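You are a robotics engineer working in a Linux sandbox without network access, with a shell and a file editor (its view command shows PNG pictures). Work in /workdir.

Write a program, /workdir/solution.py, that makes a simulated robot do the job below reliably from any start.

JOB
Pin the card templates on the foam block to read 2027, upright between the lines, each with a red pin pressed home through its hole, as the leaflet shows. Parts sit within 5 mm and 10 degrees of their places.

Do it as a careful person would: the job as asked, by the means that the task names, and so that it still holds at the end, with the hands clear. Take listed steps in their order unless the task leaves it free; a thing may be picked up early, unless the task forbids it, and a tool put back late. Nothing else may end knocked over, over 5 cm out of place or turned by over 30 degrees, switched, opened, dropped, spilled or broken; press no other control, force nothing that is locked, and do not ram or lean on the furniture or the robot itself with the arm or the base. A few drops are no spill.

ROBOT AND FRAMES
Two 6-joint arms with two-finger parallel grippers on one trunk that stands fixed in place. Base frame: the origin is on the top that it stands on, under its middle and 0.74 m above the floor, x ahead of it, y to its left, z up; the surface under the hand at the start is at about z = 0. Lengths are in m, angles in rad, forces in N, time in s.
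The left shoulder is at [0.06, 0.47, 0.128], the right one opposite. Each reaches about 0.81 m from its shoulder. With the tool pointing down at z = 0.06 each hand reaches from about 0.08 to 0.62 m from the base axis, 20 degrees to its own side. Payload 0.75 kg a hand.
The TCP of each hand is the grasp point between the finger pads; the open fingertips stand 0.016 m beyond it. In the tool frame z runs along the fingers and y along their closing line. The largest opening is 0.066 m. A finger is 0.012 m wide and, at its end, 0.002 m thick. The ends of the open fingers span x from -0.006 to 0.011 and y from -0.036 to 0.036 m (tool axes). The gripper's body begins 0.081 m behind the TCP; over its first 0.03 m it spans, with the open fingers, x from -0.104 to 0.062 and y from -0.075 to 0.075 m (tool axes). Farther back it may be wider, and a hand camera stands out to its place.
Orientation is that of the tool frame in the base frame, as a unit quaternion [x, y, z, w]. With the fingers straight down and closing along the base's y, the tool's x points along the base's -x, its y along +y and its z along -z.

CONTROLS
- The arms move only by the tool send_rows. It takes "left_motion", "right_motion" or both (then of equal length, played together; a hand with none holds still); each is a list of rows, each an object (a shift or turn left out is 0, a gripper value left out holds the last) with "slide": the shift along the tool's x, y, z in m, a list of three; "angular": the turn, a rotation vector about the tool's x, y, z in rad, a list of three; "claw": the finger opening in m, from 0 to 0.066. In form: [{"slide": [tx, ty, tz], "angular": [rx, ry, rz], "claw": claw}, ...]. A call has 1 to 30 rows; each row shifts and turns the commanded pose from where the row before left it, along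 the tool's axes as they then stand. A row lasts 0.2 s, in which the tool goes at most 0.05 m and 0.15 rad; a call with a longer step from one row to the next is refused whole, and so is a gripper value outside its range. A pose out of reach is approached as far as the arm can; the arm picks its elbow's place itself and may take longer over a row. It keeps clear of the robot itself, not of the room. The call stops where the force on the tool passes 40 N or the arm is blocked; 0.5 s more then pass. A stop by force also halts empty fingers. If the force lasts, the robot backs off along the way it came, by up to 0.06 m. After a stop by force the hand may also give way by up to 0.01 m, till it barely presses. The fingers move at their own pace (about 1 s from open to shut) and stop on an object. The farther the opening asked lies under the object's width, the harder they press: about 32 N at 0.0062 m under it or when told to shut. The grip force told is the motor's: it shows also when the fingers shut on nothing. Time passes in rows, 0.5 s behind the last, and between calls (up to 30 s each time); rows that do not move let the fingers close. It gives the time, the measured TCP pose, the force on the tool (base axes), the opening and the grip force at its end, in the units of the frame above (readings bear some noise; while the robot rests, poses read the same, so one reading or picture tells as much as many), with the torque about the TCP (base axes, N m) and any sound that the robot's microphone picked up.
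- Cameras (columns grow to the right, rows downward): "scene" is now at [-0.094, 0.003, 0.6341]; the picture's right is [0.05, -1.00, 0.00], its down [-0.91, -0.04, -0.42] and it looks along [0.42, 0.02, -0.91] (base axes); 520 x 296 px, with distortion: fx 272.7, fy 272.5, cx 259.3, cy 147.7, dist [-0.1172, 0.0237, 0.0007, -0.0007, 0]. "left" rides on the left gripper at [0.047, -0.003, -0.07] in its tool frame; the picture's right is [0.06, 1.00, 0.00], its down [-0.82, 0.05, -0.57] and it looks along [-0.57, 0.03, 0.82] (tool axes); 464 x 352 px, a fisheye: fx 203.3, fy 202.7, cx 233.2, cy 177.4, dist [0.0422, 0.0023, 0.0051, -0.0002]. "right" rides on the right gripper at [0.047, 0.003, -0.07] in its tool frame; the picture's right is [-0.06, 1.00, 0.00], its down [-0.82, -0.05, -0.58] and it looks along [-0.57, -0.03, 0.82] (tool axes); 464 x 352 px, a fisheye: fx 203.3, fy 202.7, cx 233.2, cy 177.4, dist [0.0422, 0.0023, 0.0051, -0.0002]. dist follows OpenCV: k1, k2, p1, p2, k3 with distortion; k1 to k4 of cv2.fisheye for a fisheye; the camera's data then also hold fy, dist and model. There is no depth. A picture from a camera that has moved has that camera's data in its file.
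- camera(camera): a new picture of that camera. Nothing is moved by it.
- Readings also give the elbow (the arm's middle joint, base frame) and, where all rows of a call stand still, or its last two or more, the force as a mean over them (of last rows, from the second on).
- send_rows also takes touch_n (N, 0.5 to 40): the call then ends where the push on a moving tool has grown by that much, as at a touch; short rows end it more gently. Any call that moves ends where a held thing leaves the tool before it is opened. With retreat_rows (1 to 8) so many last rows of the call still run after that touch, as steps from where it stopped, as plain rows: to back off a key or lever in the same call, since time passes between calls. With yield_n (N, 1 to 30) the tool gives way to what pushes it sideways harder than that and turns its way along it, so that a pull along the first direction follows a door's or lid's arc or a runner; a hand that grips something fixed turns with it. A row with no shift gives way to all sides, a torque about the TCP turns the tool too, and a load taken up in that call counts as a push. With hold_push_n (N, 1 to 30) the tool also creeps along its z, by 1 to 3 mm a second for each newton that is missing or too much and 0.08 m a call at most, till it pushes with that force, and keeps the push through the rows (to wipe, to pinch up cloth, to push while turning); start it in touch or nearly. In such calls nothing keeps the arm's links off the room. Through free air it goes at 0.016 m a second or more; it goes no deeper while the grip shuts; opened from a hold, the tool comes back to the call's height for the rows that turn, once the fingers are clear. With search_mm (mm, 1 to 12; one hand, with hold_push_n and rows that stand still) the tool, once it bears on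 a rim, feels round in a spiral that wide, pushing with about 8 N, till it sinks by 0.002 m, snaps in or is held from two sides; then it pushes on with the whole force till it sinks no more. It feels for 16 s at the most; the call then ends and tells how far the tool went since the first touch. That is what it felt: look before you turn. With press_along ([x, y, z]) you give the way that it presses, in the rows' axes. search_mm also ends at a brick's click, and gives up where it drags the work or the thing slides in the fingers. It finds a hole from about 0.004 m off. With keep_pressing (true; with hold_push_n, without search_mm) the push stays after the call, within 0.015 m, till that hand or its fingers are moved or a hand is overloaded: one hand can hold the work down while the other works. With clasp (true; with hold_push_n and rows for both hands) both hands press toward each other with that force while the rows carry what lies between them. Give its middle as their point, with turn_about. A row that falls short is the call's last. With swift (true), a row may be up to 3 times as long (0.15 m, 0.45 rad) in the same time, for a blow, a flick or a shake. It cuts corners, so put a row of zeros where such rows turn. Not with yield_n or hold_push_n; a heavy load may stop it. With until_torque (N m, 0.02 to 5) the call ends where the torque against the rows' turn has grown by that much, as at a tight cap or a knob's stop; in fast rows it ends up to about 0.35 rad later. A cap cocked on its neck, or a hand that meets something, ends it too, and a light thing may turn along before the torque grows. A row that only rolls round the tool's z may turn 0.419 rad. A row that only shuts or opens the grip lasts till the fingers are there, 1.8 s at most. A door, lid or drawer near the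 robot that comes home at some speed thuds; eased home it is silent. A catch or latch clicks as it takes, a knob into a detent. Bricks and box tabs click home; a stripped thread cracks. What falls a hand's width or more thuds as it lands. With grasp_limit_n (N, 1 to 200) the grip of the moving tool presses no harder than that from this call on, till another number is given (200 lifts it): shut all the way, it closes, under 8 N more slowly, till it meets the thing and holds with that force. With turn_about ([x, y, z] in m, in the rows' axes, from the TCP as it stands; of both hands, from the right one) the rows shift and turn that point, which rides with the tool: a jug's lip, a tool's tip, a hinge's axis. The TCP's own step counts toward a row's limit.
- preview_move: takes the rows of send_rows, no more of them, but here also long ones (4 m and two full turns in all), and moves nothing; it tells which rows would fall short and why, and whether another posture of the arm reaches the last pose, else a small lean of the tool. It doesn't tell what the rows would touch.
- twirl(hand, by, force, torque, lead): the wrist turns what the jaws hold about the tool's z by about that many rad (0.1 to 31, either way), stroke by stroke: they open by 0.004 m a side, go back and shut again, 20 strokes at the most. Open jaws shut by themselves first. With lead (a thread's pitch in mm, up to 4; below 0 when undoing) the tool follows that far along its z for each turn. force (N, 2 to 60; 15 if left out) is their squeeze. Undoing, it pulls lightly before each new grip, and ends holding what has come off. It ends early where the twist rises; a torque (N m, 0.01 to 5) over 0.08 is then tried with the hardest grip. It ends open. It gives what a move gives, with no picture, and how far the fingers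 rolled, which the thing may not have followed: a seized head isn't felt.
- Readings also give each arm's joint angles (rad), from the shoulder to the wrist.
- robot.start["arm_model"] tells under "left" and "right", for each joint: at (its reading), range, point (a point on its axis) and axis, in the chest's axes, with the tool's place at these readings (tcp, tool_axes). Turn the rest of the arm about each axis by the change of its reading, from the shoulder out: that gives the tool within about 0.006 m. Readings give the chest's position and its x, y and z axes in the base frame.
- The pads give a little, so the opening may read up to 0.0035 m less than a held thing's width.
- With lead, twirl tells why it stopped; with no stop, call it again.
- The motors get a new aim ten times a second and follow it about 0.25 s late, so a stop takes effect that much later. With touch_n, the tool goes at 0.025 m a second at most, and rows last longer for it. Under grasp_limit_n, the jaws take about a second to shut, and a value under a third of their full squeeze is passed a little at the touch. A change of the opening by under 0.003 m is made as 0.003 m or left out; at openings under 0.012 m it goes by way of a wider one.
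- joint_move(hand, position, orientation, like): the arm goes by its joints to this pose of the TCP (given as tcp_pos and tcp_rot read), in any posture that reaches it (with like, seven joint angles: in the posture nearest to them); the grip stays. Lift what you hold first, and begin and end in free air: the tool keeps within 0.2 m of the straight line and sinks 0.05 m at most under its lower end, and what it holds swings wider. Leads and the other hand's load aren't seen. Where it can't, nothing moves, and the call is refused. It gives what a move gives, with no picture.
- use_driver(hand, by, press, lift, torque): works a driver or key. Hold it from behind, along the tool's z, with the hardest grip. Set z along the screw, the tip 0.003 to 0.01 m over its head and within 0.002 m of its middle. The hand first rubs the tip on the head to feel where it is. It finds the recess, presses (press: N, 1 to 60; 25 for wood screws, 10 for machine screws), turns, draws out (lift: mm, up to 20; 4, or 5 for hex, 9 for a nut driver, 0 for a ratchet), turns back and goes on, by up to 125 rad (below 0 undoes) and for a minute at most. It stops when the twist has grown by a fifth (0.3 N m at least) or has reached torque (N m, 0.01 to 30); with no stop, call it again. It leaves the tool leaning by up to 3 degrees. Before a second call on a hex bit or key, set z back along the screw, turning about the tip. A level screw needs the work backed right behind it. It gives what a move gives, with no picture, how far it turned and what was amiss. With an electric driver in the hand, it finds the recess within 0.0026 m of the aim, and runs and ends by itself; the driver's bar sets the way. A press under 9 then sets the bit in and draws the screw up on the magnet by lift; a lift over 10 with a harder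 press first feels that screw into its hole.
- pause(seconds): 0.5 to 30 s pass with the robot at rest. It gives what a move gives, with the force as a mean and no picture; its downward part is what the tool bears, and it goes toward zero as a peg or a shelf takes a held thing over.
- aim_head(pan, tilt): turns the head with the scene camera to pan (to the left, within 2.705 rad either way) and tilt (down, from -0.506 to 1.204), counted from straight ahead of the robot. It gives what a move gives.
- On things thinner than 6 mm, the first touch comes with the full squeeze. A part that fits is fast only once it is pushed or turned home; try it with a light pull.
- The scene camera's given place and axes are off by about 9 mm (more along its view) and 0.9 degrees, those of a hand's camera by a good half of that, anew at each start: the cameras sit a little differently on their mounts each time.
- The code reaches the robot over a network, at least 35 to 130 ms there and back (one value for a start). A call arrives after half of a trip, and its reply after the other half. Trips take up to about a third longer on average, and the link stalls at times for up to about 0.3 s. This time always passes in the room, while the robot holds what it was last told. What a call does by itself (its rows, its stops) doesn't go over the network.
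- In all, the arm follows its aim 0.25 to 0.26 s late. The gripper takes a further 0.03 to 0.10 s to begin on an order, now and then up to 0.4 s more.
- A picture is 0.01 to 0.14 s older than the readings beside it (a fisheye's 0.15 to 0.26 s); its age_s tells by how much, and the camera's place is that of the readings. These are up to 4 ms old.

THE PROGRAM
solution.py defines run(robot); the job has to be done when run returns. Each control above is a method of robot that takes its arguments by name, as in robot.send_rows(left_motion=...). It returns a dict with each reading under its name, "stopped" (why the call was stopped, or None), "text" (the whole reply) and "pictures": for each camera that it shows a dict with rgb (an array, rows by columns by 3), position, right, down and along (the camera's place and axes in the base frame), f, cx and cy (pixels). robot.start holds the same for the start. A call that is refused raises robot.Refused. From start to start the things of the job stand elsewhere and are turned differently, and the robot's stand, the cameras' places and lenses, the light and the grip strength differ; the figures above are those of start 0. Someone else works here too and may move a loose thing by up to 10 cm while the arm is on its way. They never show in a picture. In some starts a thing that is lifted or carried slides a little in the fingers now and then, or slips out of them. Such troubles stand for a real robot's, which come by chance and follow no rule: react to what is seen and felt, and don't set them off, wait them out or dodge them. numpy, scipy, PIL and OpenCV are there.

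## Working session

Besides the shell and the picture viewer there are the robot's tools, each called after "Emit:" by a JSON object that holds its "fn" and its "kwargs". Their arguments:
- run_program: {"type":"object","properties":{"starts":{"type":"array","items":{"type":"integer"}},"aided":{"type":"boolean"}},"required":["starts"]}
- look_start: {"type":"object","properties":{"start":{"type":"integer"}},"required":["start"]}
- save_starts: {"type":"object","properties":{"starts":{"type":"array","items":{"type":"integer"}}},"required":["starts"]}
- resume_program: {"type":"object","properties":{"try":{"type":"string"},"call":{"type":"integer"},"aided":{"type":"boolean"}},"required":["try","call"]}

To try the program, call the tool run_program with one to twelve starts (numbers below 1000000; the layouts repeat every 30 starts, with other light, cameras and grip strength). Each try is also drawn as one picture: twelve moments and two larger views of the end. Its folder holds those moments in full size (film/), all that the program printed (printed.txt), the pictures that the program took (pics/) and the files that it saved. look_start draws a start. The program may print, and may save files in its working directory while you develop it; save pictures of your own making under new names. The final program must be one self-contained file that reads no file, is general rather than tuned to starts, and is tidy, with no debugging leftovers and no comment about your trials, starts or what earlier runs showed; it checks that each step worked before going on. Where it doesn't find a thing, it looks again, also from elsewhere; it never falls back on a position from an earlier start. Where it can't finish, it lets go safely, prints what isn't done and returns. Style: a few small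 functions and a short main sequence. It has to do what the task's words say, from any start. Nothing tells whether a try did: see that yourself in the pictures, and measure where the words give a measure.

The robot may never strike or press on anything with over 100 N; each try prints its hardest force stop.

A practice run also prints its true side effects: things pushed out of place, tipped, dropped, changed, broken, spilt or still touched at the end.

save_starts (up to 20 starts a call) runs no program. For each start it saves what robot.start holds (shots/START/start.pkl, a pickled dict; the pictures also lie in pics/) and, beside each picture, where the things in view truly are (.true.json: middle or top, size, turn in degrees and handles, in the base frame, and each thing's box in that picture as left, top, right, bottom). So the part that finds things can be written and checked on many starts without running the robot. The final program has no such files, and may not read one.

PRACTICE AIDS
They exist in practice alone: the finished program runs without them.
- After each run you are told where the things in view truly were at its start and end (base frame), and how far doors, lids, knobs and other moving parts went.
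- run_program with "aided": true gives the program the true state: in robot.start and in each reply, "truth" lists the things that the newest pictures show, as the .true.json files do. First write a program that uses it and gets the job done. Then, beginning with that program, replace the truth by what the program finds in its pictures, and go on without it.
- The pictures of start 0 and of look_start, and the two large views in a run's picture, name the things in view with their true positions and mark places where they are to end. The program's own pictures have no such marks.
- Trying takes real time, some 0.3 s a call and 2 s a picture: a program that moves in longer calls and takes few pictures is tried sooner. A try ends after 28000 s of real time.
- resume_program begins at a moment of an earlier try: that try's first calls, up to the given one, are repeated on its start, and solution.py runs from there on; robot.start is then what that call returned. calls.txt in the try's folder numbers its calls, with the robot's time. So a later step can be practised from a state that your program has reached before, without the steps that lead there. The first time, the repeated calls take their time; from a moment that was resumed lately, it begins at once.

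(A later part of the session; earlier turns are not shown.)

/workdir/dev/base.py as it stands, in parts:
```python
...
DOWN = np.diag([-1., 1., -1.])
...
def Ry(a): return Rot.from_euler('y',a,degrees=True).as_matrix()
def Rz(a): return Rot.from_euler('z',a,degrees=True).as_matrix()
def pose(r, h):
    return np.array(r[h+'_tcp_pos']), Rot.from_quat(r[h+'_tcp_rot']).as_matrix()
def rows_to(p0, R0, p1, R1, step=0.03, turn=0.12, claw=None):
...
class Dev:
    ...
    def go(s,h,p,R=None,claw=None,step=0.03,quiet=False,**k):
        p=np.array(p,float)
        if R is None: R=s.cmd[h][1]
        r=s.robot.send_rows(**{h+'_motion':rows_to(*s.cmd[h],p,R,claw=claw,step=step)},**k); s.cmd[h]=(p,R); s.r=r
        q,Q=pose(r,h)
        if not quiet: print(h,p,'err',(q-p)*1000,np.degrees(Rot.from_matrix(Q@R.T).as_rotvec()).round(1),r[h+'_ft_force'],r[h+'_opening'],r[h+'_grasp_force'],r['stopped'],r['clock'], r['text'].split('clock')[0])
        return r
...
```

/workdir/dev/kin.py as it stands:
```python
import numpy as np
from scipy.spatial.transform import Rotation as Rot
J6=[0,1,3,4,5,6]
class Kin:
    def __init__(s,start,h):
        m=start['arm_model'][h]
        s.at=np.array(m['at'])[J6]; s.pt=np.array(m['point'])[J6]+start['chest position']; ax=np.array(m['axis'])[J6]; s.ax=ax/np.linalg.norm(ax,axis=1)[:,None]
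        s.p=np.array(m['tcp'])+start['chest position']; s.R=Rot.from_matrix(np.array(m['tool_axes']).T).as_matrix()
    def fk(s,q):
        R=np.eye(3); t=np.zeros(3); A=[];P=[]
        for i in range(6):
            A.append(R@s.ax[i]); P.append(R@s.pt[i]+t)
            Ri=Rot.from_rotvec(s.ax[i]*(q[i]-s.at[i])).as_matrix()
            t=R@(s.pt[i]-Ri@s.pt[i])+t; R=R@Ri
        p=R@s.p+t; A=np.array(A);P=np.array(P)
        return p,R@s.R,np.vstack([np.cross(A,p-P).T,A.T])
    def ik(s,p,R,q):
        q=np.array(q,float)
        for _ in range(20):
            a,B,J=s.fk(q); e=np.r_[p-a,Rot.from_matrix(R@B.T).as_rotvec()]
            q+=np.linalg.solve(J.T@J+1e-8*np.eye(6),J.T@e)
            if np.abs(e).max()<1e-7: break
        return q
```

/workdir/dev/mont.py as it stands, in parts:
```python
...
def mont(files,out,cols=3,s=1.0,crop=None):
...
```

```bash
cd /workdir; cat dev/vis0.py; cat dev/mont.py; cat dev/a5.py; cat dev/a7.py; cat dev/prev.py
```

```text
import numpy as np, cv2, pickle
from scipy.spatial.transform import Rotation as Rot
from scipy.optimize import least_squares
from scipy.ndimage import map_coordinates
np.set_printoptions(precision=2,suppress=True,linewidth=200)
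def campose(p):
    R=np.array([p['right'],p['down'],p['along']],float).T
    return Rot.from_matrix(R).as_matrix(),np.array(p['position'],float)
def projc(p,X):
    d=p['dist']
    if p['model']=='fisheye':
        r=np.hypot(X[...,0],X[...,1])+1e-12; th=np.arctan2(r,X[...,2]); t2=th*th
        s=th*(1+t2*(d[0]+t2*(d[1]+t2*(d[2]+t2*d[3]))))/r
        x,y=X[...,0]*s,X[...,1]*s
    else:
        a,b=X[...,0]/X[...,2],X[...,1]/X[...,2]; r2=a*a+b*b; k=1+r2*(d[0]+r2*(d[1]+r2*d[4]))
        x=a*k+2*d[2]*a*b+d[3]*(r2+2*a*a); y=b*k+d[2]*(r2+2*b*b)+2*d[3]*a*b
    return np.stack([p['f']*x+p['cx'],p['fy']*y+p['cy']],-1)
def proj(p,R,t,P): return projc(p,(P-t)@R)
def rect(p,R,t,c,hx,hy,z,res=0.00025):
    xs=np.arange(hx,-hx,-res); ys=np.arange(hy,-hy,-res)
    P=np.stack(np.broadcast_arrays(c[0]+xs[:,None],c[1]+ys[None,:],z),-1)
    uv=proj(p,R,t,P).astype('f4')
    return cv2.remap(p['rgb'][...,::-1].copy(),uv[...,0],uv[...,1],cv2.INTER_CUBIC)
def search(img,uv,nrm,reach,kind):
    s=np.arange(-reach-2,reach+2.01,0.5)
    q=uv[:,None]+s[None,:,None]*nrm[:,None]
    v=map_coordinates(img,[q[...,1],q[...,0]],order=1,mode='nearest')
    if kind=='edge': g=(v[:,2:-6]-v[:,6:-2])   # bright inside, normal outward
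    else: g=(v[:,1:-7]+v[:,7:-1])/2-v[:,4:-4]-np.abs(v[:,1:-7]-v[:,7:-1])/2*0.5
    s=s[4:-4]; k=np.clip(g.argmax(1),1,len(s)-2); i=np.arange(len(k))
    a,b,c=g[i,k-1],g[i,k],g[i,k+1]
    off=s[k]+0.5*np.clip((a-c)/(2*(a-2*b+c)-1e-9),-1,1)
    H,W=img.shape
    ok=(uv[:,0]>4)&(uv[:,0]<W-5)&(uv[:,1]>4)&(uv[:,1]<H-5)&(b>=a)&(b>=c)
    return off,b*ok,v
def normals(p,R,t,P,N):
    uv=proj(p,R,t,P); T=np.cross([0,0,1.],N)
    a=proj(p,R,t,P+T*1e-4)-uv; b=proj(p,R,t,P+N*1e-4)-uv
    n=np.stack([a[:,1],-a[:,0]],1); n/=np.linalg.norm(n,axis=1)[:,None]; n*=np.sign((n*b).sum(1))[:,None]
    return uv,n,np.abs((n*b).sum(1))*10
def foam_model(g):
    P=[];N=[];K=[]
    ys=np.linspace(-0.125,0.125,84); xs=np.linspace(-0.038,0.038,26)
    for s in(1,-1):
        P+=[(s*g[0],y,0) for y in ys];N+=[(s,0,0)]*len(ys);K+=[0]*len(ys)
        P+=[(x,s*0.132,0) for x in xs];N+=[(0,s,0)]*len(xs);K+=[0]*len(xs)
    for x in g[1:3]:
        P+=[(x,y,0) for y in ys];N+=[(1,0,0)]*len(ys);K+=[1]*len(ys)
    for h in g[4:12].reshape(4,2):
        for a in np.arange(24)*np.pi/12:
            n=np.array([np.cos(a),np.sin(a),0]);P.append(np.r_[h,0]+g[3]*n);N.append(n);K.append(2)
    return np.array(P,float),np.array(N,float),np.array(K)
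def upd(R,t,x,c): 
    D=Rot.from_rotvec(x[:3]).as_matrix(); return D@R,c+D@(t-c)+x[3:6]
def fit_foam(p,R,t,g,reaches=(25,25,16,16,10,6,3,2,2)):
    P,N,K=foam_model(g); im=p['rgb'].astype('f4')
    white=im.min(2); red=im[...,0]
    R0,t0=R,t; x=np.zeros(6); c=np.zeros(3); top=np.percentile(white,97)
    for reach in reaches:
        uv,n,sc=normals(p,R,t,P,N); off=np.zeros(len(P)); w=np.zeros(len(P))
        m=K==0; o,b,v=search(white,uv[m],n[m],reach,'edge'); off[m]=o; w[m]=(b>0.2*top)*(v.min(1)>0.2*top)*(1 if reach>3 else 0.5)
        if reach<=6:
            m=K>0; o,b,v=search(red,uv[m],n[m],reach,'ridge'); off[m]=o; w[m]=(b>8)*(v.min(1)>0.25*top)*(np.minimum(v[:,0],v[:,-1])>0.45*top)
            m=K==2; o,b,v=search(red,uv[m],n[m],min(reach,2),'ridge'); off[m]=o; w[m]=(b>8)*(v[:,-4:].min(1)>0.45*top)*(sc[m]*g[3]*1000>5)*(reach<=3)
        w*=(((P-t)@R)[:,2]>0.02)
        tg=uv+off[:,None]*n
        def res(x):
            r=((proj(p,*upd(R0,t0,x,t0+R0[:,2]*0.1),P)-tg)*n).sum(1)*w
            return np.r_[r,x[:3]/0.05,x[3:]/0.01]
        x=least_squares(res,x,loss='cauchy',f_scale=max(0.4,reach/4),x_scale=[.01]*3+[.001]*3).x
        R,t=upd(R0,t0,x,t0+R0[:,2]*0.1)
    r=res(x)[:-6]; w=w*(np.abs(r)<1)
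    return R,t,(tg,n,w,r)
G0=np.array([42,30,-30,4.3,-6,94,22,30,-6,-33,-1,-100])/1000
import sys,cv2,numpy as np
def mont(files,out,cols=3,s=1.0,crop=None):
    ims=[]
    for f in files:
        im=cv2.imread(f) if isinstance(f,str) else f
        if crop: im=im[crop[1]:crop[3],crop[0]:crop[2]]
        im=cv2.resize(im,None,fx=s,fy=s,interpolation=cv2.INTER_CUBIC)
        if isinstance(f,str): cv2.putText(im,f.split('/')[-1][:-4],(3,14),0,0.5,(0,255,255),1)
        ims.append(im)
    H=max(i.shape[0] for i in ims);W=max(i.shape[1] for i in ims)
    rows=(len(ims)+cols-1)//cols
    o=np.zeros((rows*H,cols*W,3),np.uint8)
    for k,i in enumerate(ims): o[k//cols*H:k//cols*H+i.shape[0],k%cols*W:k%cols*W+i.shape[1]]=i
    cv2.imwrite(out,o)
if __name__=='__main__':
    a=sys.argv
    crop=None
    if a[4].startswith('c'): crop=[int(x) for x in a[4][1:].split(',')]; del a[4]
    mont(a[4:],a[1],int(a[2]),float(a[3]),crop)
import sys; sys.path.insert(0,'/workdir/dev')
from vis0 import *; from mont import mont
L=pickle.load(open('runs/008_start25/log.pkl','rb'))
B=np.array([0.231,0.05,0.053]); g=np.array([42,30,-30,4.05,-6,94.5,22,31.5,-6,-31.5,0,-99.5])/1000
def sd(pl,Q):
    a,b=pl[:-1],pl[1:]; d=b-a; s=np.clip(((Q[:,None]-a)*d).sum(2)/(d*d).sum(1),0,1); v=Q[:,None]-a-s[...,None]*d
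    n=np.linalg.norm(v,axis=2); k=n.argmin(1); i=np.arange(len(Q)); return n[i,k],v[i,k]/n[i,k][:,None]
def shapes(x):
    a=np.linspace(0,2*np.pi,49)
    return {'2':x[1:21].reshape(-1,2),'7':x[21:27].reshape(-1,2),'0':np.c_[x[27]*np.cos(a),x[28]*np.sin(a)]},{'2':x[29:31],'7':x[31:33],'0':x[33:35]}
def outline(pl,r):
    G=np.stack(np.meshgrid(np.arange(-26,26,.8),np.arange(-32,32,.8)),-1).reshape(-1,2)+0.01; d,n=sd(pl,G); m=np.abs(d-r)<0.3
    Q=G[m]+(r-d[m])[:,None]*n[m]; d2,_=sd(pl,Q+n[m]*1.5); k=d2>r+1.3
    return Q[k],n[m][k]
x=np.r_[7.3, -14.5,13,-10,19,-5,21.7,0,22,7,20.5,12,17.5,15,13,13,7,-16,-22,16,-22, -16,22,16,22,-6,-22, 15,22, 0,-6,5,0,0,22,1.9]
C=[('0',(10,182)),('2',(10,258)),('7',(114,258)),('2',(114,182))]
def w3(c,Q): return np.c_[c[0]+Q[:,1],c[1]-Q[:,0],np.full(len(Q),-33.)]/1000
def back(p,R,t,uv,z):
    K=np.array([[p['f'],0,p['cx']],[0,p['fy'],p['cy']],[0,0,1]]); q=cv2.fisheye.undistortPoints(uv[None].astype('f8'),K,np.array(p['dist']))[0]
    return np.c_[q,np.ones(len(q))]
idx=[1,2,3,4,5,6,7]
pos={i:(Rot.from_rotvec(np.radians([-1.9,1.6,1.4])).as_matrix()@campose(L[i]['pic'])[0],campose(L[i]['pic'])[1]-B+np.array([4,0,-7])/1000) for i in idx}
PF,NF,KF=foam_model(g)
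for it,reach in enumerate((16,12,8,5,3,2,2,2)):
    S,H=shapes(x); obs=[]; fo={}
    for k,i in enumerate(idx):
        p=L[i]['pic']; im=p['rgb'].astype('f4'); R,t=pos[i]
        for d,c in C:
            Q,N=outline(S[d],x[0]); a=np.arange(12)*np.pi/6; hn=np.c_[np.cos(a),np.sin(a)]; nh=len(Q)
            if reach<=2: Q=np.r_[Q,H[d]+x[35]*hn]; N=np.r_[N,-hn]
            P=w3(c,Q); N3=np.c_[N[:,1],-N[:,0],0*N[:,0]]; uv,n,sc=normals(p,R,t,P,N3)
            o,b,v=search(im[...,0]-im[...,2] if reach>3 else im[...,0],uv,n,reach,'edge')
            ok=(b>25)&(v.min(1)>(25 if reach<=3 else -99))
            if ok.sum()>30: obs.append((k,i,d,c,back(p,R,t,(uv+o[:,None]*n)[ok],0),sc[ok],(np.arange(len(Q))>=nh)[ok]))
        if reach<=3: fo[i]=fit_foam(p,R,t,g,(3,))[2]
    def res(y):
        S,H=shapes(y[:36] if reach<=3 else x); out=[]
        for k,i,d,c,ray,sc,hole in obs:
            R,t=upd(*pos[i],y[37+6*k:43+6*k]/1000,pos[i][1]); D=ray@R.T; P=(t+D*((-0.033-t[2])/D[:,2])[:,None])*1000
            Q=np.c_[c[1]-P[:,1],P[:,0]-c[0]]
            out.append(np.where(hole,y[35]-np.linalg.norm(Q-H[d],axis=1),sd(S[d],Q)[0]-(y[0] if reach<=3 else x[0]))*sc-y[36]*(reach<=3))
        for k,i in enumerate(idx):
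            if i in fo:
                tg,n,w,_=fo[i]; out.append(((proj(L[i]['pic'],*upd(*pos[i],y[37+6*k:43+6*k]/1000,pos[i][1]),PF)-tg)*n).sum(1)*w)
        return np.concatenate(out+[(y[:36]-x)*0.3,y[36:]*0.02])
    s=least_squares(res,np.r_[x,np.zeros(1+6*len(idx))],loss='cauchy',f_scale=max(0.3,reach/5),max_nfev=15); y=s.x; x=y[:36]
    for k,i in enumerate(idx): pos[i]=upd(*pos[i],y[37+6*k:43+6*k]/1000,pos[i][1])
    print(reach,np.median(np.abs(s.fun[s.fun!=0])).round(3),y[36].round(2))
print(x[0],shapes(x)[0]['2'].tolist(),x[21:])
for i in idx:
    R0,t0=campose(L[i]['pic']); R,t=pos[i]; print(i,np.degrees(Rot.from_matrix(R@R0.T).as_rotvec()),(t+B-t0)*1000)
import sys,os; sys.path.insert(0,'/workdir/dev')
from vis0 import *; from mont import mont; from base import pose
S=[pickle.load(open(f'shots/{i}/start.pkl','rb')) for i in sorted(int(x) for x in os.listdir('shots'))]
M={}
for h in('left','right'):
    a=[];b=[]
    for s in S:
        R,t=campose(s['pictures'][h]); tp,tR=pose(s,h); a.append(tR.T@(t-tp)); b.append(tR.T@R)
    M[h]=(Rot.from_matrix(b).mean().as_matrix(),np.mean(a,0)); print(h,M[h][1]*1000,np.std(a,0)*1000,M[h][0].round(4).tolist())
def model(g,gap):
    pts=g.reshape(4,3)/1000; P=[];T=[]
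    for s in(1,-1):
        q=(pts+[0,gap/2,0])*[1,s,1]
        for a,b,n in((q[0],q[1],14),(q[1],q[2],8),(q[2],q[3],14)):
            P.append(a+np.linspace(0.12,0.88,n)[:,None]*(b-a)); T.append(np.tile((b-a)*s,(n,1)))
    return np.vstack(P),np.vstack(T)
def nrm(p,R,t,P,T):
    uv=proj(p,R,t,P); a=proj(p,R,t,P+T*0.01)-uv; n=-np.c_[a[:,1],-a[:,0]]; return uv,n/np.linalg.norm(n,axis=1)[:,None]
g=np.array([12.25,7.7,0.2, 8.76,0.5,17, -1,0,15.8, -7.6,1.66,-4.1])
D=[]
for s in S:
    for h in M:
        p=s['pictures'][h]; im=np.log(p['rgb'].astype('f4').max(2)+10); R,t=M[h]; P,T=model(g,0.066)
        uv,n=nrm(p,R,t,P,T); best=(-1e9,)
        sh=np.stack(np.meshgrid(*[np.arange(-0.012,0.0121,0.001)]*2,np.arange(-0.024,0.0241,0.0015)),-1).reshape(-1,3)@R.T
        u=proj(p,R,t,P[None]-sh[:,None]); f=lambda q:map_coordinates(im,[q[...,1],q[...,0]],order=1)
        sc=np.minimum(f(u+3*n)-f(u-3*n),0.7).mean(1); k=sc.argmax()
        D.append([p,h,R,t+sh[k],im])
for it,reach in enumerate((3,3,2,2,2,2,2,2)):
    P,T=model(g,0.066); JJ=np.zeros((12,12)); Jr=np.zeros(12); rs=[];store=[]
    for d in D:
        p,h,R,t,im=d; uv,n=nrm(p,R,t,P,T); o,b,v=search(-p['rgb'].astype('f4').max(2),uv,n,reach,'edge'); w=(b>15)*1.; tg=uv+o[:,None]*n
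        def res(y):
            R1=Rot.from_rotvec(y[:3]).as_matrix()@R; t1=t+y[3:6]
            return np.r_[((proj(p,R1,t1,model(g+y[6:],0.066)[0])-tg)*n).sum(1)*w/0.3,Rot.from_matrix(R1@M[h][0].T).as_rotvec()/0.005,(t1-M[h][1])@M[h][0]/[0.003,0.003,0.007]]
        r=res(np.zeros(18)); J=np.array([(res(np.eye(18)[k]*1e-5)-r)/1e-5 for k in range(18)]).T
        y=np.zeros(6)
        for _ in range(4):
            e=r+J[:,:6]@y; W=np.r_[1/(1+(e[:-6]/(reach/2))**2),np.ones(6)]; H=J.T@(J*W[:,None]); gr=J.T@(W*r); y=-np.linalg.solve(H[:6,:6],gr[:6])
        K=np.linalg.solve(H[:6,:6],H[:6,6:]); JJ+=H[6:,6:]-H[6:,:6]@K; Jr+=gr[6:]-K.T@gr[:6]; store.append((y,K)); rs.append(np.median(np.abs(e[:-6][w>0]))*0.3)
    pr=np.ones(12)*1; pr[7]=1e8
    dg=-np.linalg.solve(JJ+np.diag(pr),Jr); g=g+dg
    for d,(y,K) in zip(D,store):
        y=y-K@dg; d[2]=Rot.from_rotvec(y[:3]).as_matrix()@d[2]; d[3]=d[3]+y[3:]
    print(g.reshape(4,3).round(2).tolist(),np.percentile(rs,[50,90,100]))
o=np.array([(d[3]-M[d[1]][1])@M[d[1]][0] for d in D])*1000; print(o.mean(0),o.std(0),np.abs(o).max(0))
print(np.degrees(np.std([Rot.from_matrix(d[2]@M[d[1]][0].T).as_rotvec() for d in D],0)))
ims=[]
for d in [D[k] for k in np.argsort(rs)[::-1][:4]]+D[:4]:
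    p,h,R,t,_=d; uv,n=nrm(p,R,t,*model(g,0.066)); im=cv2.resize(p['rgb'][110:230,110:360,::-1],None,fx=3,fy=3)
    for u,m in zip((uv-110+0.5)*3,n): cv2.line(im,tuple(u.astype(int)),tuple((u+m*6).astype(int)),(0,0,255))
    ims.append(im)
mont(ims,'v/a.png',2,1)
import pickle,sys,re,collections
L=pickle.load(open(sys.argv[1],'rb'))
T=collections.OrderedDict()
for h,lean,yaw,y,t in L:
    if 'short' not in t: s='ok'
    else:
        m=re.findall(r'short by ([\d.]+) m and ([\d.]+) rad',t)
        s=('B' if "robot's body" in t else 'J' if 'joint' in t else '?')+(f'{float(m[-1][0])*1000:.0f}/{float(m[-1][1]):.1f}' if m else '')
    T.setdefault((h,lean,yaw),[]).append(s)
for k,v in T.items(): print(f'{k[0]:5s} {k[1]:3d} {k[2]:5d}',' '.join(f'{s:9s}' for s in v))
print(L[0][-1])
```

View /workdir/start0/pics/000_scene.png

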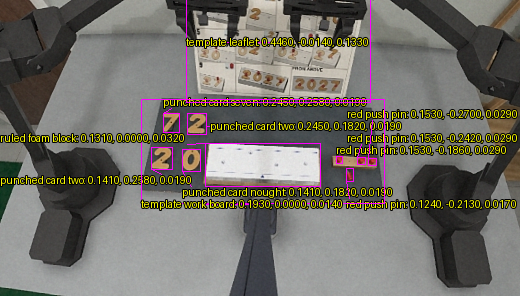

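```bash
cd /workdir; ls runs/*/pics; cat shots/0/pics/000_scene.true.json | head -c 4000; echo; python3 - <<'E'
import pickle
s=pickle.load(open('shots/0/start.pkl','rb'))
print(s.keys()); print(s['arm_model']['left']); print(s['text'])
E
```

```text
runs/002_start1/pics:
000_left.json
000_left.png
000_right.json
000_right.png
000_scene.json
000_scene.png

runs/004_start0/pics:
000_left.json
000_left.png
000_right.json
000_right.png
000_scene.json
000_scene.png
004_scene.json
004_scene.png
006_left.json
006_left.png
008_left.json
008_left.png
010_left.json
010_left.png
012_left.json
012_left.png
015_left.json
015_left.png
018_left.json
018_left.png
020_left.json
020_left.png
022_left.json
022_left.png
025_left.json
025_left.png
027_left.json
027_left.png
029_left.json
029_left.png
033_right.json
033_right.png
035_right.json
035_right.png
037_right.json
037_right.png
041_right.json
041_right.png
043_right.json
043_right.png
044_scene.json
044_scene.png

runs/005_start0/pics:
000_left.json
000_left.png
000_right.json
000_right.png
000_scene.json
000_scene.png

runs/008_start25/pics:
000_left.json
000_left.png
000_right.json
000_right.png
000_scene.json
000_scene.png
005_scene.json
005_scene.png
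007_left.json
007_left.png
009_left.json
009_left.png
011_left.json
011_left.png
013_left.json
013_left.png
016_left.json
016_left.png
018_left.json
018_left.png
020_left.json
020_left.png
023_left.json
023_left.png
025_left.json
025_left.png
027_left.json
027_left.png
029_left.json
029_left.png
032_left.json
032_left.png
034_left.json
034_left.png
036_left.json
036_left.png
038_left.json
038_left.png
041_left.json
041_left.png
046_right.json
046_right.png
048_right.json
048_right.png
050_right.json
050_right.png
053_right.json
053_right.png
055_right.json
055_right.png
057_right.json
057_right.png
059_right.json
059_right.png
061_right.json
061_right.png
064_right.json
064_right.png
066_right.json
066_right.png
068_right.json
068_right.png
070_right.json
070_right.png
072_right.json
072_right.png
074_right.json
074_right.png
077_right.json
077_right.png
079_right.json
079_right.png
081_right.json
081_right.png
083_right.json
083_right.png
085_right.json
085_right.png
087_right.json
087_right.png
090_right.json
090_right.png
092_right.json
092_right.png
094_right.json
094_right.png
096_right.json
096_right.png
098_right.json
098_right.png
100_right.json
100_right.png
103_right.json
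103_right.png
105_right.json
105_right.png
107_right.json
107_right.png
109_right.json
109_right.png
111_right.json
111_right.png
113_right.json
113_right.png
116_right.json
116_right.png
118_right.json
118_right.png
120_right.json
120_right.png
122_right.json
122_right.png
124_right.json
124_right.png
126_right.json
126_right.png
129_right.json
129_right.png
131_right.json
131_right.png
133_right.json
133_right.png
135_right.json
135_right.png
137_right.json
137_right.png
139_right.json
139_right.png
142_right.json
142_right.png
144_right.json
144_right.png
146_right.json
146_right.png
148_right.json
148_right.png
150_right.json
150_right.png
152_right.json
152_right.png
155_right.json
155_right.png
157_right.json
157_right.png
159_right.json
159_right.png
161_right.json
161_right.png
163_right.json
163_right.png
165_right.json
165_right.png
168_right.json
168_right.png
170_right.json
170_right.png
172_right.json
172_right.png
174_right.json
174_right.png
176_right.json
176_right.png
178_right.json
178_right.png
181_right.json
181_right.png
183_right.json
183_right.png
185_right.json
185_right.png
187_right.json
187_right.png
189_right.json
189_right.png
191_right.json
191_right.png
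194_right.json
194_right.png

runs/009_start1/pics:
000_left.json
000_left.png
000_right.json
000_right.png
000_scene.json
000_scene.png

runs/010_start1/pics:
000_left.json
000_left.png
000_right.json
000_right.png
000_scene.json
000_scene.png
{"time_s": 0.0, "things": [{"name": "punched card two", "centre": [0.245, 0.182, 0.019], "size": [0.046, 0.059, 0.002], "yaw": -90.0, "tilt": 0, "foot_top_z": [0.018, 0.02], "box": [187, 113, 206, 134]}, {"name": "punched card nought", "centre": [0.141, 0.182, 0.019], "size": [0.045, 0.058, 0.002], "yaw": -90.0, "tilt": 0, "foot_top_z": [0.018, 0.02], "box": [182, 149, 200, 171]}, {"name": "punched card two", "centre": [0.141, 0.258, 0.019], "size": [0.046, 0.059, 0.002], "yaw": -90.0, "tilt": 0, "foot_top_z": [0.018, 0.02], "box": [151, 147, 172, 169]}, {"name": "punched card seven", "centre": [0.245, 0.258, 0.019], "size": [0.046, 0.058, 0.002], "yaw": -90.0, "tilt": 0, "foot_top_z": [0.018, 0.02], "box": [163, 113, 179, 132]}, {"name": "red push pin", "centre": [0.153, -0.186, 0.029], "size": [0.013, 0.013, 0.032], "yaw": -90.0, "tilt": 0, "foot_top_z": [0.013, 0.046], "box": [336, 156, 342, 163]}, {"name": "red push pin", "centre": [0.124, -0.213, 0.017], "size": [0.013, 0.013, 0.032], "yaw": 16.0, "tilt": 90, "foot_top_z": [0.011, 0.024], "box": [346, 168, 353, 181]}, {"name": "red push pin", "centre": [0.153, -0.242, 0.029], "size": [0.013, 0.013, 0.032], "yaw": -90.0, "tilt": 0, "foot_top_z": [0.013, 0.046], "box": [357, 157, 365, 164]}, {"name": "red push pin", "centre": [0.153, -0.27, 0.029], "size": [0.013, 0.013, 0.032], "yaw": -90.0, "tilt": 0, "foot_top_z": [0.013, 0.046], "box": [368, 158, 376, 165]}, {"name": "template leaflet", "centre": [0.446, -0.014, 0.133], "size": [0.42, 0.193, 0.265], "yaw": -91.0, "tilt": 0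, "foot_top_z": [0.0, 0.265], "box": [186, -15, 370, 102]}, {"name": "template work board", "centre": [0.193, 0.0, 0.014], "size": [0.6, 0.27, 0.028], "yaw": -90.0, "tilt": 0, "foot_top_z": [0.0, 0.028], "box": [141, 99, 384, 203]}, {"name": "ruled foam block", "centre": [0.131, 0.0, 0.032], "size": [0.264, 0.084, 0.042], "yaw": -90.0, "tilt": 0, "foot_top_z": [0.011, 0.053], "box": [205, 143, 320, 186]}]}
dict_keys(['stopped', 'text', 'clock', 'left_tcp_pos', 'left_tcp_rot', 'left_ft_force', 'left_moment', 'left_opening', 'left_grasp_force', 'left_joint angles', 'left_elbow', 'right_tcp_pos', 'right_tcp_rot', 'right_ft_force', 'right_moment', 'right_opening', 'right_grasp_force', 'right_joint angles', 'right_elbow', 'chest position', 'chest axes', 'head pan, tilt', 'pictures', 'arm_model'])
{'at': [0.91333, 0.33947, 0.0, 1.0842, 0.0007, 1.7394, 0.90827], 'range': [[-3.05433, 3.05433], [-1.81514, 1.22173], [0.0, 0.0], [0.03491, 3.10669], [-3.05433, 3.05433], [-1.8326, 2.19911], [-3.05433, 3.05433]], 'point': [[0.06, 0.47, -0.048], [0.06, 0.47, 0.0], [0.06, 0.47, 0.0], [0.1554, 0.3465, 0.2631], [0.2763, 0.1899, 0.2924], [0.3367, 0.1116, 0.3071], [0.3353, 0.1133, 0.2024]], 'axis': [[0.0, 0.0, -1.0], [0.7915, 0.6111, 0.0], [0.0, 0.0, 0.0], [0.7915, 0.6111, 0.0], [-0.6045, 0.783, -0.1466], [0.7916, 0.6111, -0.0007], [0.0136, -0.0165, 0.9998]], 'slides': [False, False, False, False, False, False, False], 'tcp': [0.3341, 0.1149, 0.1074], 'tool_axes': [[-0.9999, 0.0043, 0.0129], [0.0045, 0.9999, 0.0164], [-0.0128, 0.0165, -0.9998]]}
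clock: 0.0
left_tcp_pos: [0.3339, 0.1148, 0.2353]
left_tcp_rot: [0.002, 1.0, 0.008, -0.006]
left_ft_force: [0.5, -0.4, 0.1]
left_moment: [0.0, 0.02, 0.04]
left_opening: 0.066
left_grasp_force: 0.1
left_joint angles: [0.913, 0.34, 0.0, 1.084, 0.0, 1.74, 0.908]
left_elbow: [0.155, 0.3469, 0.3911]
right_tcp_pos: [0.3376, -0.099, 0.2347]
right_tcp_rot: [-0.004, 1.0, -0.009, -0.007]
right_ft_force: [-0.1, -0.8, -0.3]
right_moment: [-0.02, 0.01, 0.01]
right_opening: 0.066
right_grasp_force: 0.0
right_joint angles: [0.929, 0.403, 0.0, 0.988, 0.002, 1.773, 0.918]
right_elbow: [0.1629, -0.332, 0.381]
chest position: [-0.0002, -0.0001, 0.128]
chest axes: [[1.0, 0.0004, 0.0], [-0.0004, 1.0, 0.0], [0.0, 0.0, 1.0]]
head pan, tilt: [0.045, 1.136]
```

```bash
cd /workdir; python3 dev/mont.py v/a.png 4 1 runs/008_start25/pics/*.png; nproc; free -g
```

```text
2
               total        used        free      shared  buff/cache   available
Mem:               3           0           3           0           0           3
Swap:              0           0           0
```

View /workdir/v/a.png

```text
read_image /workdir/v/a.png failed: ret.returncode=1, ret.stderr=b'convert: the picture is 2080x8096 pixels; each side may be at most 4096\n'
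```

```bash
cd /workdir; python3 dev/mont.py v/a.png 4 1 runs/004_start0/pics/0{06,08,10,12,15,18,20,22,25,27,29}_left.png runs/004_start0/pics/0{33,35,37,41,43}_right.png
```

```text
(no output)
```

View /workdir/v/a.png

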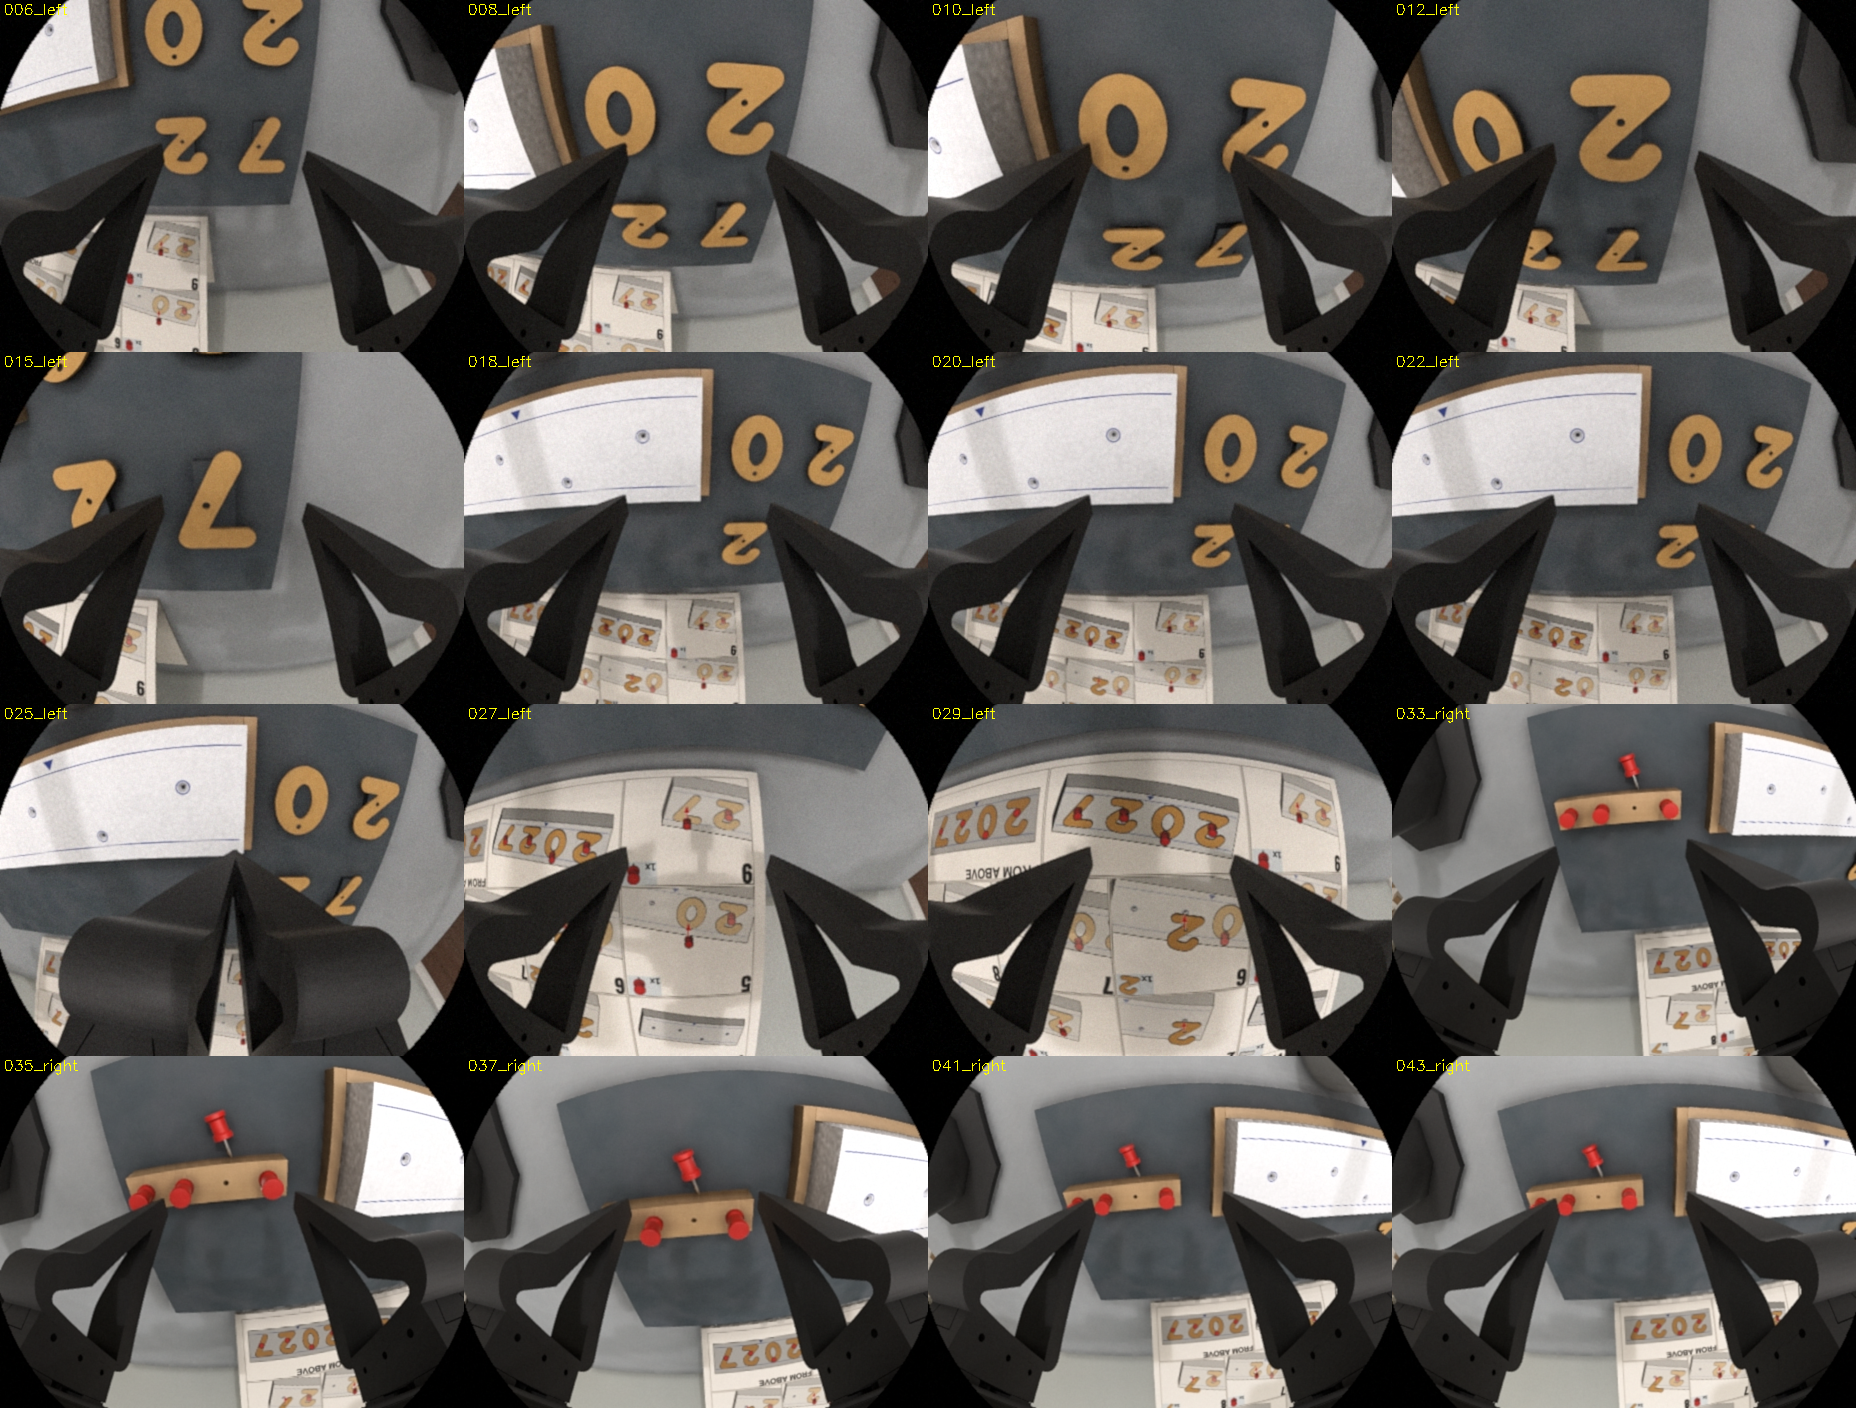

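```bash
cd /workdir; cat > dev/e1.py <<'E'
def lean(heading,a):
    return Rz(heading)@Ry(a)@Rz(180)@DOWN
def run(robot):
    d=Dev(robot)
    d.go('right',[0.25,-0.33,0.2],DOWN); d.go('left',[0.25,0.33,0.2],DOWN)
    h='right'; K=Kin(robot.start,h)
    d.go(h,[0.2,-0.2,0.15],lean(-120,10))
    d.go(h,[0.131,0.03,0.11],lean(-45,30))
    J=lambda:np.array(d.r[h+'_joint angles'])[J6]
    q=K.ik(*d.cmd[h],J()); qs=q.copy(); j0=J(); ps=d.cmd[h][0]
    def play(qq,still=1):
        rows=[]
        for x in qq:
            p,R,_=K.fk(x); rows+=rows_to(*d.cmd[h],p,R); d.cmd[h]=(p,R)
        rows+=[{}]*still
        for i in range(0,len(rows),30): d.r=robot.send_rows(**{h+'_motion':rows[i:i+30]})
    rng=np.random.default_rng(0); band=np.array([6,14,12,7,7,8])/1000
    for name,amps,rep in (('A',np.linspace(2,0.2,14),2),('B',np.linspace(3,0.1,28),1),('C',np.linspace(1.5,0.3,9),3)):
        E=[]
        for i in range(10):
            tp=ps+rng.uniform(-.005,.005,3); q=K.ik(tp,lean(-45,30),q)
            play([q+band*a*(-1)**n for n,a in enumerate(amps) for _ in range(rep)]+[q]); E.append((pose(d.r,h)[0]-tp)*1000)
        print(name,np.mean(E,0),np.std(E,0))
    bias=np.array([0,0,0,0,0,0.]); 
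    for i in range(8):
        tp=ps+rng.uniform(-.005,.005,3); qt=K.ik(tp,lean(-45,30),q)
        for it in range(5):
            qa=K.ik(*pose(d.r,h),q); e=qt-qa; lead=q-qa
            print(i,it,((pose(d.r,h)[0]-tp)*1000).round(1),(e*1000).round(1),(lead*1000).round(1))
            if it==4: break
            want=np.sign(e)*band*0.7+np.array([0,-7,0,0,0,0])/1000
            new=np.where((lead-want)*np.sign(e)>0,lead,want)
            q=np.where(np.abs(e)>0.001,qt+new,q); play([q,q])
E
cat dev/base.py dev/kin.py dev/e1.py > solution.py
```

```text
(no output)
```

Emit:
{"fn": "run_program", "kwargs": {"starts": [1], "aided": true}}

```text
start 1: the program ran to its end; ended at 325 s after 96 calls; force stops 0; side effects: none; picture: runs/011_start1/film.png
truly, at the start (base frame, m): punched card two middle [0.245, 0.182, 0.019], turned -90.0 degrees; punched card nought middle [0.141, 0.182, 0.019], turned -90.0 degrees; punched card two middle [0.141, 0.258, 0.019], turned -90.0 degrees; punched card seven middle [0.245, 0.258, 0.019], turned -90.0 degrees; red push pin middle [0.153, -0.186, 0.029], turned -90.0 degrees; red push pin middle [0.153, -0.214, 0.029], turned -90.0 degrees; red push pin middle [0.153, -0.242, 0.029], turned -90.0 degrees; red push pin middle [0.153, -0.27, 0.029], turned -90.0 degrees; template leaflet middle [0.465, 0.002, 0.133], turned -93.0 degrees; template work board middle [0.193, 0.0, 0.014], turned -90.0 degrees; ruled foam block middle [0.131, 0.0, 0.032], turned -90.0 degrees
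truly, at the end (base frame, m): punched card two middle [0.245, 0.182, 0.019], turned -90.0 degrees; punched card nought middle [0.141, 0.182, 0.019], turned -90.0 degrees; punched card two middle [0.141, 0.258, 0.019], turned -90.0 degrees; punched card seven middle [0.245, 0.258, 0.019], turned -90.0 degrees; red push pin middle [0.153, -0.186, 0.029], turned -90.0 degrees; red push pin middle [0.153, -0.214, 0.029], turned -90.0 degrees; red push pin middle [0.153, -0.242, 0.029], turned -90.0 degrees; red push pin middle [0.153, -0.27, 0.029], turned -90.0 degrees; ruled foam block middle [0.131, 0.0, 0.032], turned -90.0 degrees; template work board middle [0.193, 0.0, 0.014], turned -90.0 degrees; template leaflet middle [0.465, 0.002, 0.133], turned -93.0 degrees
  0.2  0.2] [-2.1  0.7  0.4  3.4  1.  -6.5] [ -6.3 -16.1  10.6  23.1  -3.9 -12.1]
2 3 [-1.9 -0.3  0.7] [  0.2   2.   -3.7 -11.5  -1.3   3.4] [ -6.2 -14.8   6.5  11.7   3.6  -8.7]
2 4 [ 1.4 -1.3 -1.1] [-0.1  1.4 -2.6 11.6  0.8  0.6] [ -6.4   4.2 -11.    6.7  -4.1   6.2]
3 0 [-5.3  3.6  5.5] [-17.5   0.4  22.2  20.9 -11.1 -29.8] [ -6.4   4.2 -11.    6.7  -4.1   6.2]
3 1 [ 1.6 -0.4 -0.6] [-1.2  0.7  0.5 14.2  2.6 -4.8] [ -7.7   4.4   8.9  20.9  -2.3 -10.4]
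3 2 [-0.8 -1.  -0.5] [ 1.5  0.3 -3.8 -7.2 -2.8  5.8] [-6.1  4.1  4.6 13.7  2.1 -4.6]
3 3 [ 2.9 -0.9 -0.9] [ 1.7  0.7 -0.6 13.9  2.5 -3.4] [ 5.9  4.5 -9.   9.  -2.4  2.2]
3 4 [-0.2 -0.5 -0.1] [-1.7 -0.3  2.   6.6 -3.9 -6.2] [  4.2   3.5  -6.4  15.5   1.  -11.8]
4 0 [-0.  -4.9 -0.5] [  1.9  12.5 -19.8   3.4   2.1   2.4] [  4.2   3.5  -6.4  15.5   1.  -11.8]
4 1 [-0.4 -1.2  1.4] [ 1.6  3.3 -0.9 -3.  -7.  -0.5] [ 5.8  6.8 -9.3 12.5 -2.1  5.1]
4 2 [ 1.5 -0.4  0.5] [ 0.2  2.   1.1  9.7 -0.1 -3.1] [ 6.   8.7 -7.3  4.8 -5.   2.5]
4 3 [ 0.5 -0.1 -2.6] [-2.7 -3.7  0.5 11.6  2.8 -3.9] [ 3.1  5.1  8.9 16.5 -2.1 -9.5]
4 4 [-1.9 -0.5 -1.3] [-2.3 -3.5  1.8 -0.9 -6.9  3. ] [ -6.5 -20.3  10.2  15.7  -2.   -6.6]
5 0 [ 0.7  4.3 -7.9] [ -0.2 -28.1  17.7  -3.7  -0.6  10.1] [ -6.5 -20.3  10.2  15.7  -2.   -6.6]
5 1 [ 1.1 -1.8 -1.3] [ 0.2  3.4 -7.2  8.8  3.9 -1.1] [ -6.1 -16.8   2.9   3.9   2.5   4.5]
5 2 [ 1.1 -1.1  0.9] [ 0.   2.3  2.5 11.3 -5.7 -5. ] [ -6.4   5.1  -5.9  16.2  -0.8 -10.6]
5 3 [ 0.   0.6 -0. ] [ 0.9  1.1 -3.9 -6.5  6.9  7.1] [-5.4  6.3  4.5  9.7  2.  -3.4]
5 4 [ 2.1 -1.7 -1.2] [  0.8  -1.4   3.3  16.7  -7.5 -12. ] [-5.5  4.8 -5.1 11.8 -2.6 -6.4]
6 0 [ 7.1 -4.6  2. ] [ 13.3   5.9   2.7  16.9 -19.4  -4.3] [-5.5  4.8 -5.1 11.8 -2.6 -6.4]
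6 1 [ 0.5 -0.   0.7] [ 0.4 -0.1  3.1  3.  -3.5  1.1] [ 4.6  4.8 11.5 14.8 -8.4 -5.3]
6 2 [-0.   0.4  0.2] [-0.6 -0.2  0.9  0.7  1.  -6.4] [ 3.6  4.6 12.4 15.5 -7.3 -0.8]
6 3 [-1.7 -2.4 -3.1] [-1.6 -0.9 -8.1  0.  -2.4 -3. ] [ 2.6  4.   3.4 14.9  2.5 -8.6]
6 4 [-0.8  0.4 -0.7] [-2.  -1.5 -0.1  0.1  1.8  0.5] [-6.2  3.3 -8.5 15.  -3.1 -8.1]
7 0 [-0.7  0.5  5.2] [ -1.8   4.8  11.    5.4 -13.2  -9.7] [-6.2  3.3 -8.5 15.  -3.1 -8.1]
7 1 [-0.2  0.1  1.6] [-1.7  4.5 -1.2  3.4  2.7 -6.2] [ -7.9   7.8   7.2  18.3  -2.2 -14.3]
7 2 [-1.2 -0.5 -0.5] [-1.9 -1.5  1.7  1.7 -5.5 -2.4] [ -9.8   6.3  -6.7  20.   -0.6 -16.8]
7 3 [1.1 0.1 0.3] [ 4.4 -1.4  1.6 -7.  -3.   5.8] [ -5.3 -18.2  10.   13.   -7.9 -10.9]
7 4 [ 3.1 -1.5 -1.5] [ 1.9 -0.1  0.1 17.2 -0.7 -7.5] [  6.1 -18.3  10.1  12.3  -8.6  -1.9]
```

```bash
cd /workdir; head -22 runs/011_start1/printed.txt
```

```text
right [ 0.25 -0.33  0.2 ] err [-1.3  3.9  0.2] [ 0.1  0.  -0.2] [2.5, 2.4, 1.2] 0.0659 0.1 None 2.0 
left [0.25 0.33 0.2 ] err [-0.6 -2.   1.2] [-0.5 -0.1  0.1] [1.8, -2.7, 2.0] 0.0659 0.0 None 4.0 
right [ 0.2  -0.2   0.15] err [-0.5 -2.5  1.6] [ 0.3 -0.5 -0.9] [0.0, -2.2, 1.0] 0.0659 0.1 None 6.3 
right [0.131 0.03  0.11 ] err [ 2.8 -3.  -2.5] [-0.5 -0.4 -0.3] [-2.2, -6.3, -0.3] 0.0659 0.1 None 9.3 
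A [ 1.6415 -0.5877 -3.9744] [0.6687 0.7298 1.1916]
B [ 1.316  -0.4304 -4.2841] [1.0085 0.8187 1.1373]
C [ 0.6614 -1.062  -3.9437] [0.8265 0.7323 0.5605]
0 0 [  1.1 -10.7   2.9] [  5.4  28.3 -29.6  15.9 -11.7  -2.9] [-0.7 -5.4 -0.7 15.3 -4.6 -5.8]
0 1 [-2.4  2.3  2. ] [-5.1  0.2  4.5 -3.9  3.  -0.8] [-0.9  3.  -3.9 11.4 -1.9 -6.6]
0 2 [-1.1 -2.5 -3.3] [-4.7  1.  -8.5 13.5  2.2  1.4] [-8.9  3.8 -0.1  8.6  7.1 -4.3]
0 3 [ 0.1 -1.9  0.1] [  0.4  -0.1   3.2   7.9 -12.5  -4.6] [-8.5  2.7 -5.2 16.4 -5.4  1. ]
0 4 [0.5 0.8 1.4] [ 1.6  0.1  3.2 -3.6 -0.9 -3.4] [-7.3  2.9 11.6 12.8 -6.3 -9. ]
1 0 [ 1.2  0.7 -8.1] [  3.  -10.5 -13.  -11.5  21.3  13.6] [-7.3  2.9 11.6 12.8 -6.3 -9. ]
1 1 [ 2.3 -2.  -0.9] [  0.9  -1.2   4.6  18.6 -10.2  -7. ] [  5.1 -18.   -3.8  13.7  -5.3  -1.4]
1 2 [ 0.5 -0.6  0.5] [-0.  -1.2  6.   7.3 -9.4 -6.9] [  4.2 -19.2  14.4  20.9 -14.7 -12.5]
1 3 [ 0.1  1.3 -0.4] [-0.6  1.7 -6.  -4.9 14.2  2.5] [  3.6 -17.5   8.4  16.1  -0.5 -10. ]
1 4 [ 1.4 -2.  -0.1] [-0.9  1.5  2.8 18.4 -8.6 -6.6] [ 3.3  4.3 -5.6 13.5 -3.7 -1. ]
2 0 [ 8.5 -1.9  0.6] [ 13.9  -5.2  15.9  18.1 -21.3   3.5] [ 3.3  4.3 -5.6 13.5 -3.7 -1. ]
2 1 [-0.2  0.3  0. ] [-2.5 -0.2  1.8  6.3  0.6 -7.5] [  1.7 -17.   10.2  19.7  -4.3  -1.9]
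2 2 [-0.5  0.2  0.2] [-2.1  0.7  0.4  3.4  1.  -6.5] [ -6.3 -16.1  10.6  23.1  -3.9 -12.1]
2 3 [-1.9 -0.3  0.7] [  0.2   2.   -3.7 -11.5  -1.3   3.4] [ -6.2 -14.8   6.5  11.7   3.6  -8.7]
2 4 [ 1.4 -1.3 -1.1] [-0.1  1.4 -2.6 11.6  0.8  0.6] [ -6.4   4.2 -11.    6.7  -4.1   6.2]
```

```bash
cd /workdir; python3 - <<'E'
import sys; sys.path.insert(0,'dev')
from mont import mont
import cv2
f=lambda n,b:cv2.resize(cv2.imread(n)[b[1]:b[1]+70,b[0]:b[0]+70],None,fx=7,fy=7,interpolation=cv2.INTER_CUBIC)
R='runs/004_start0/pics/'
mont([f(R+'035_right.png',(185,42)),f(R+'037_right.png',(188,80)),f(R+'035_right.png',(240,95)),f(R+'037_right.png',(240,130)),f(R+'010_left.png',(160,125)),f(R+'015_left.png',(175,100))],'v/a.png',3,1)
E
```

```text
(no output)
```

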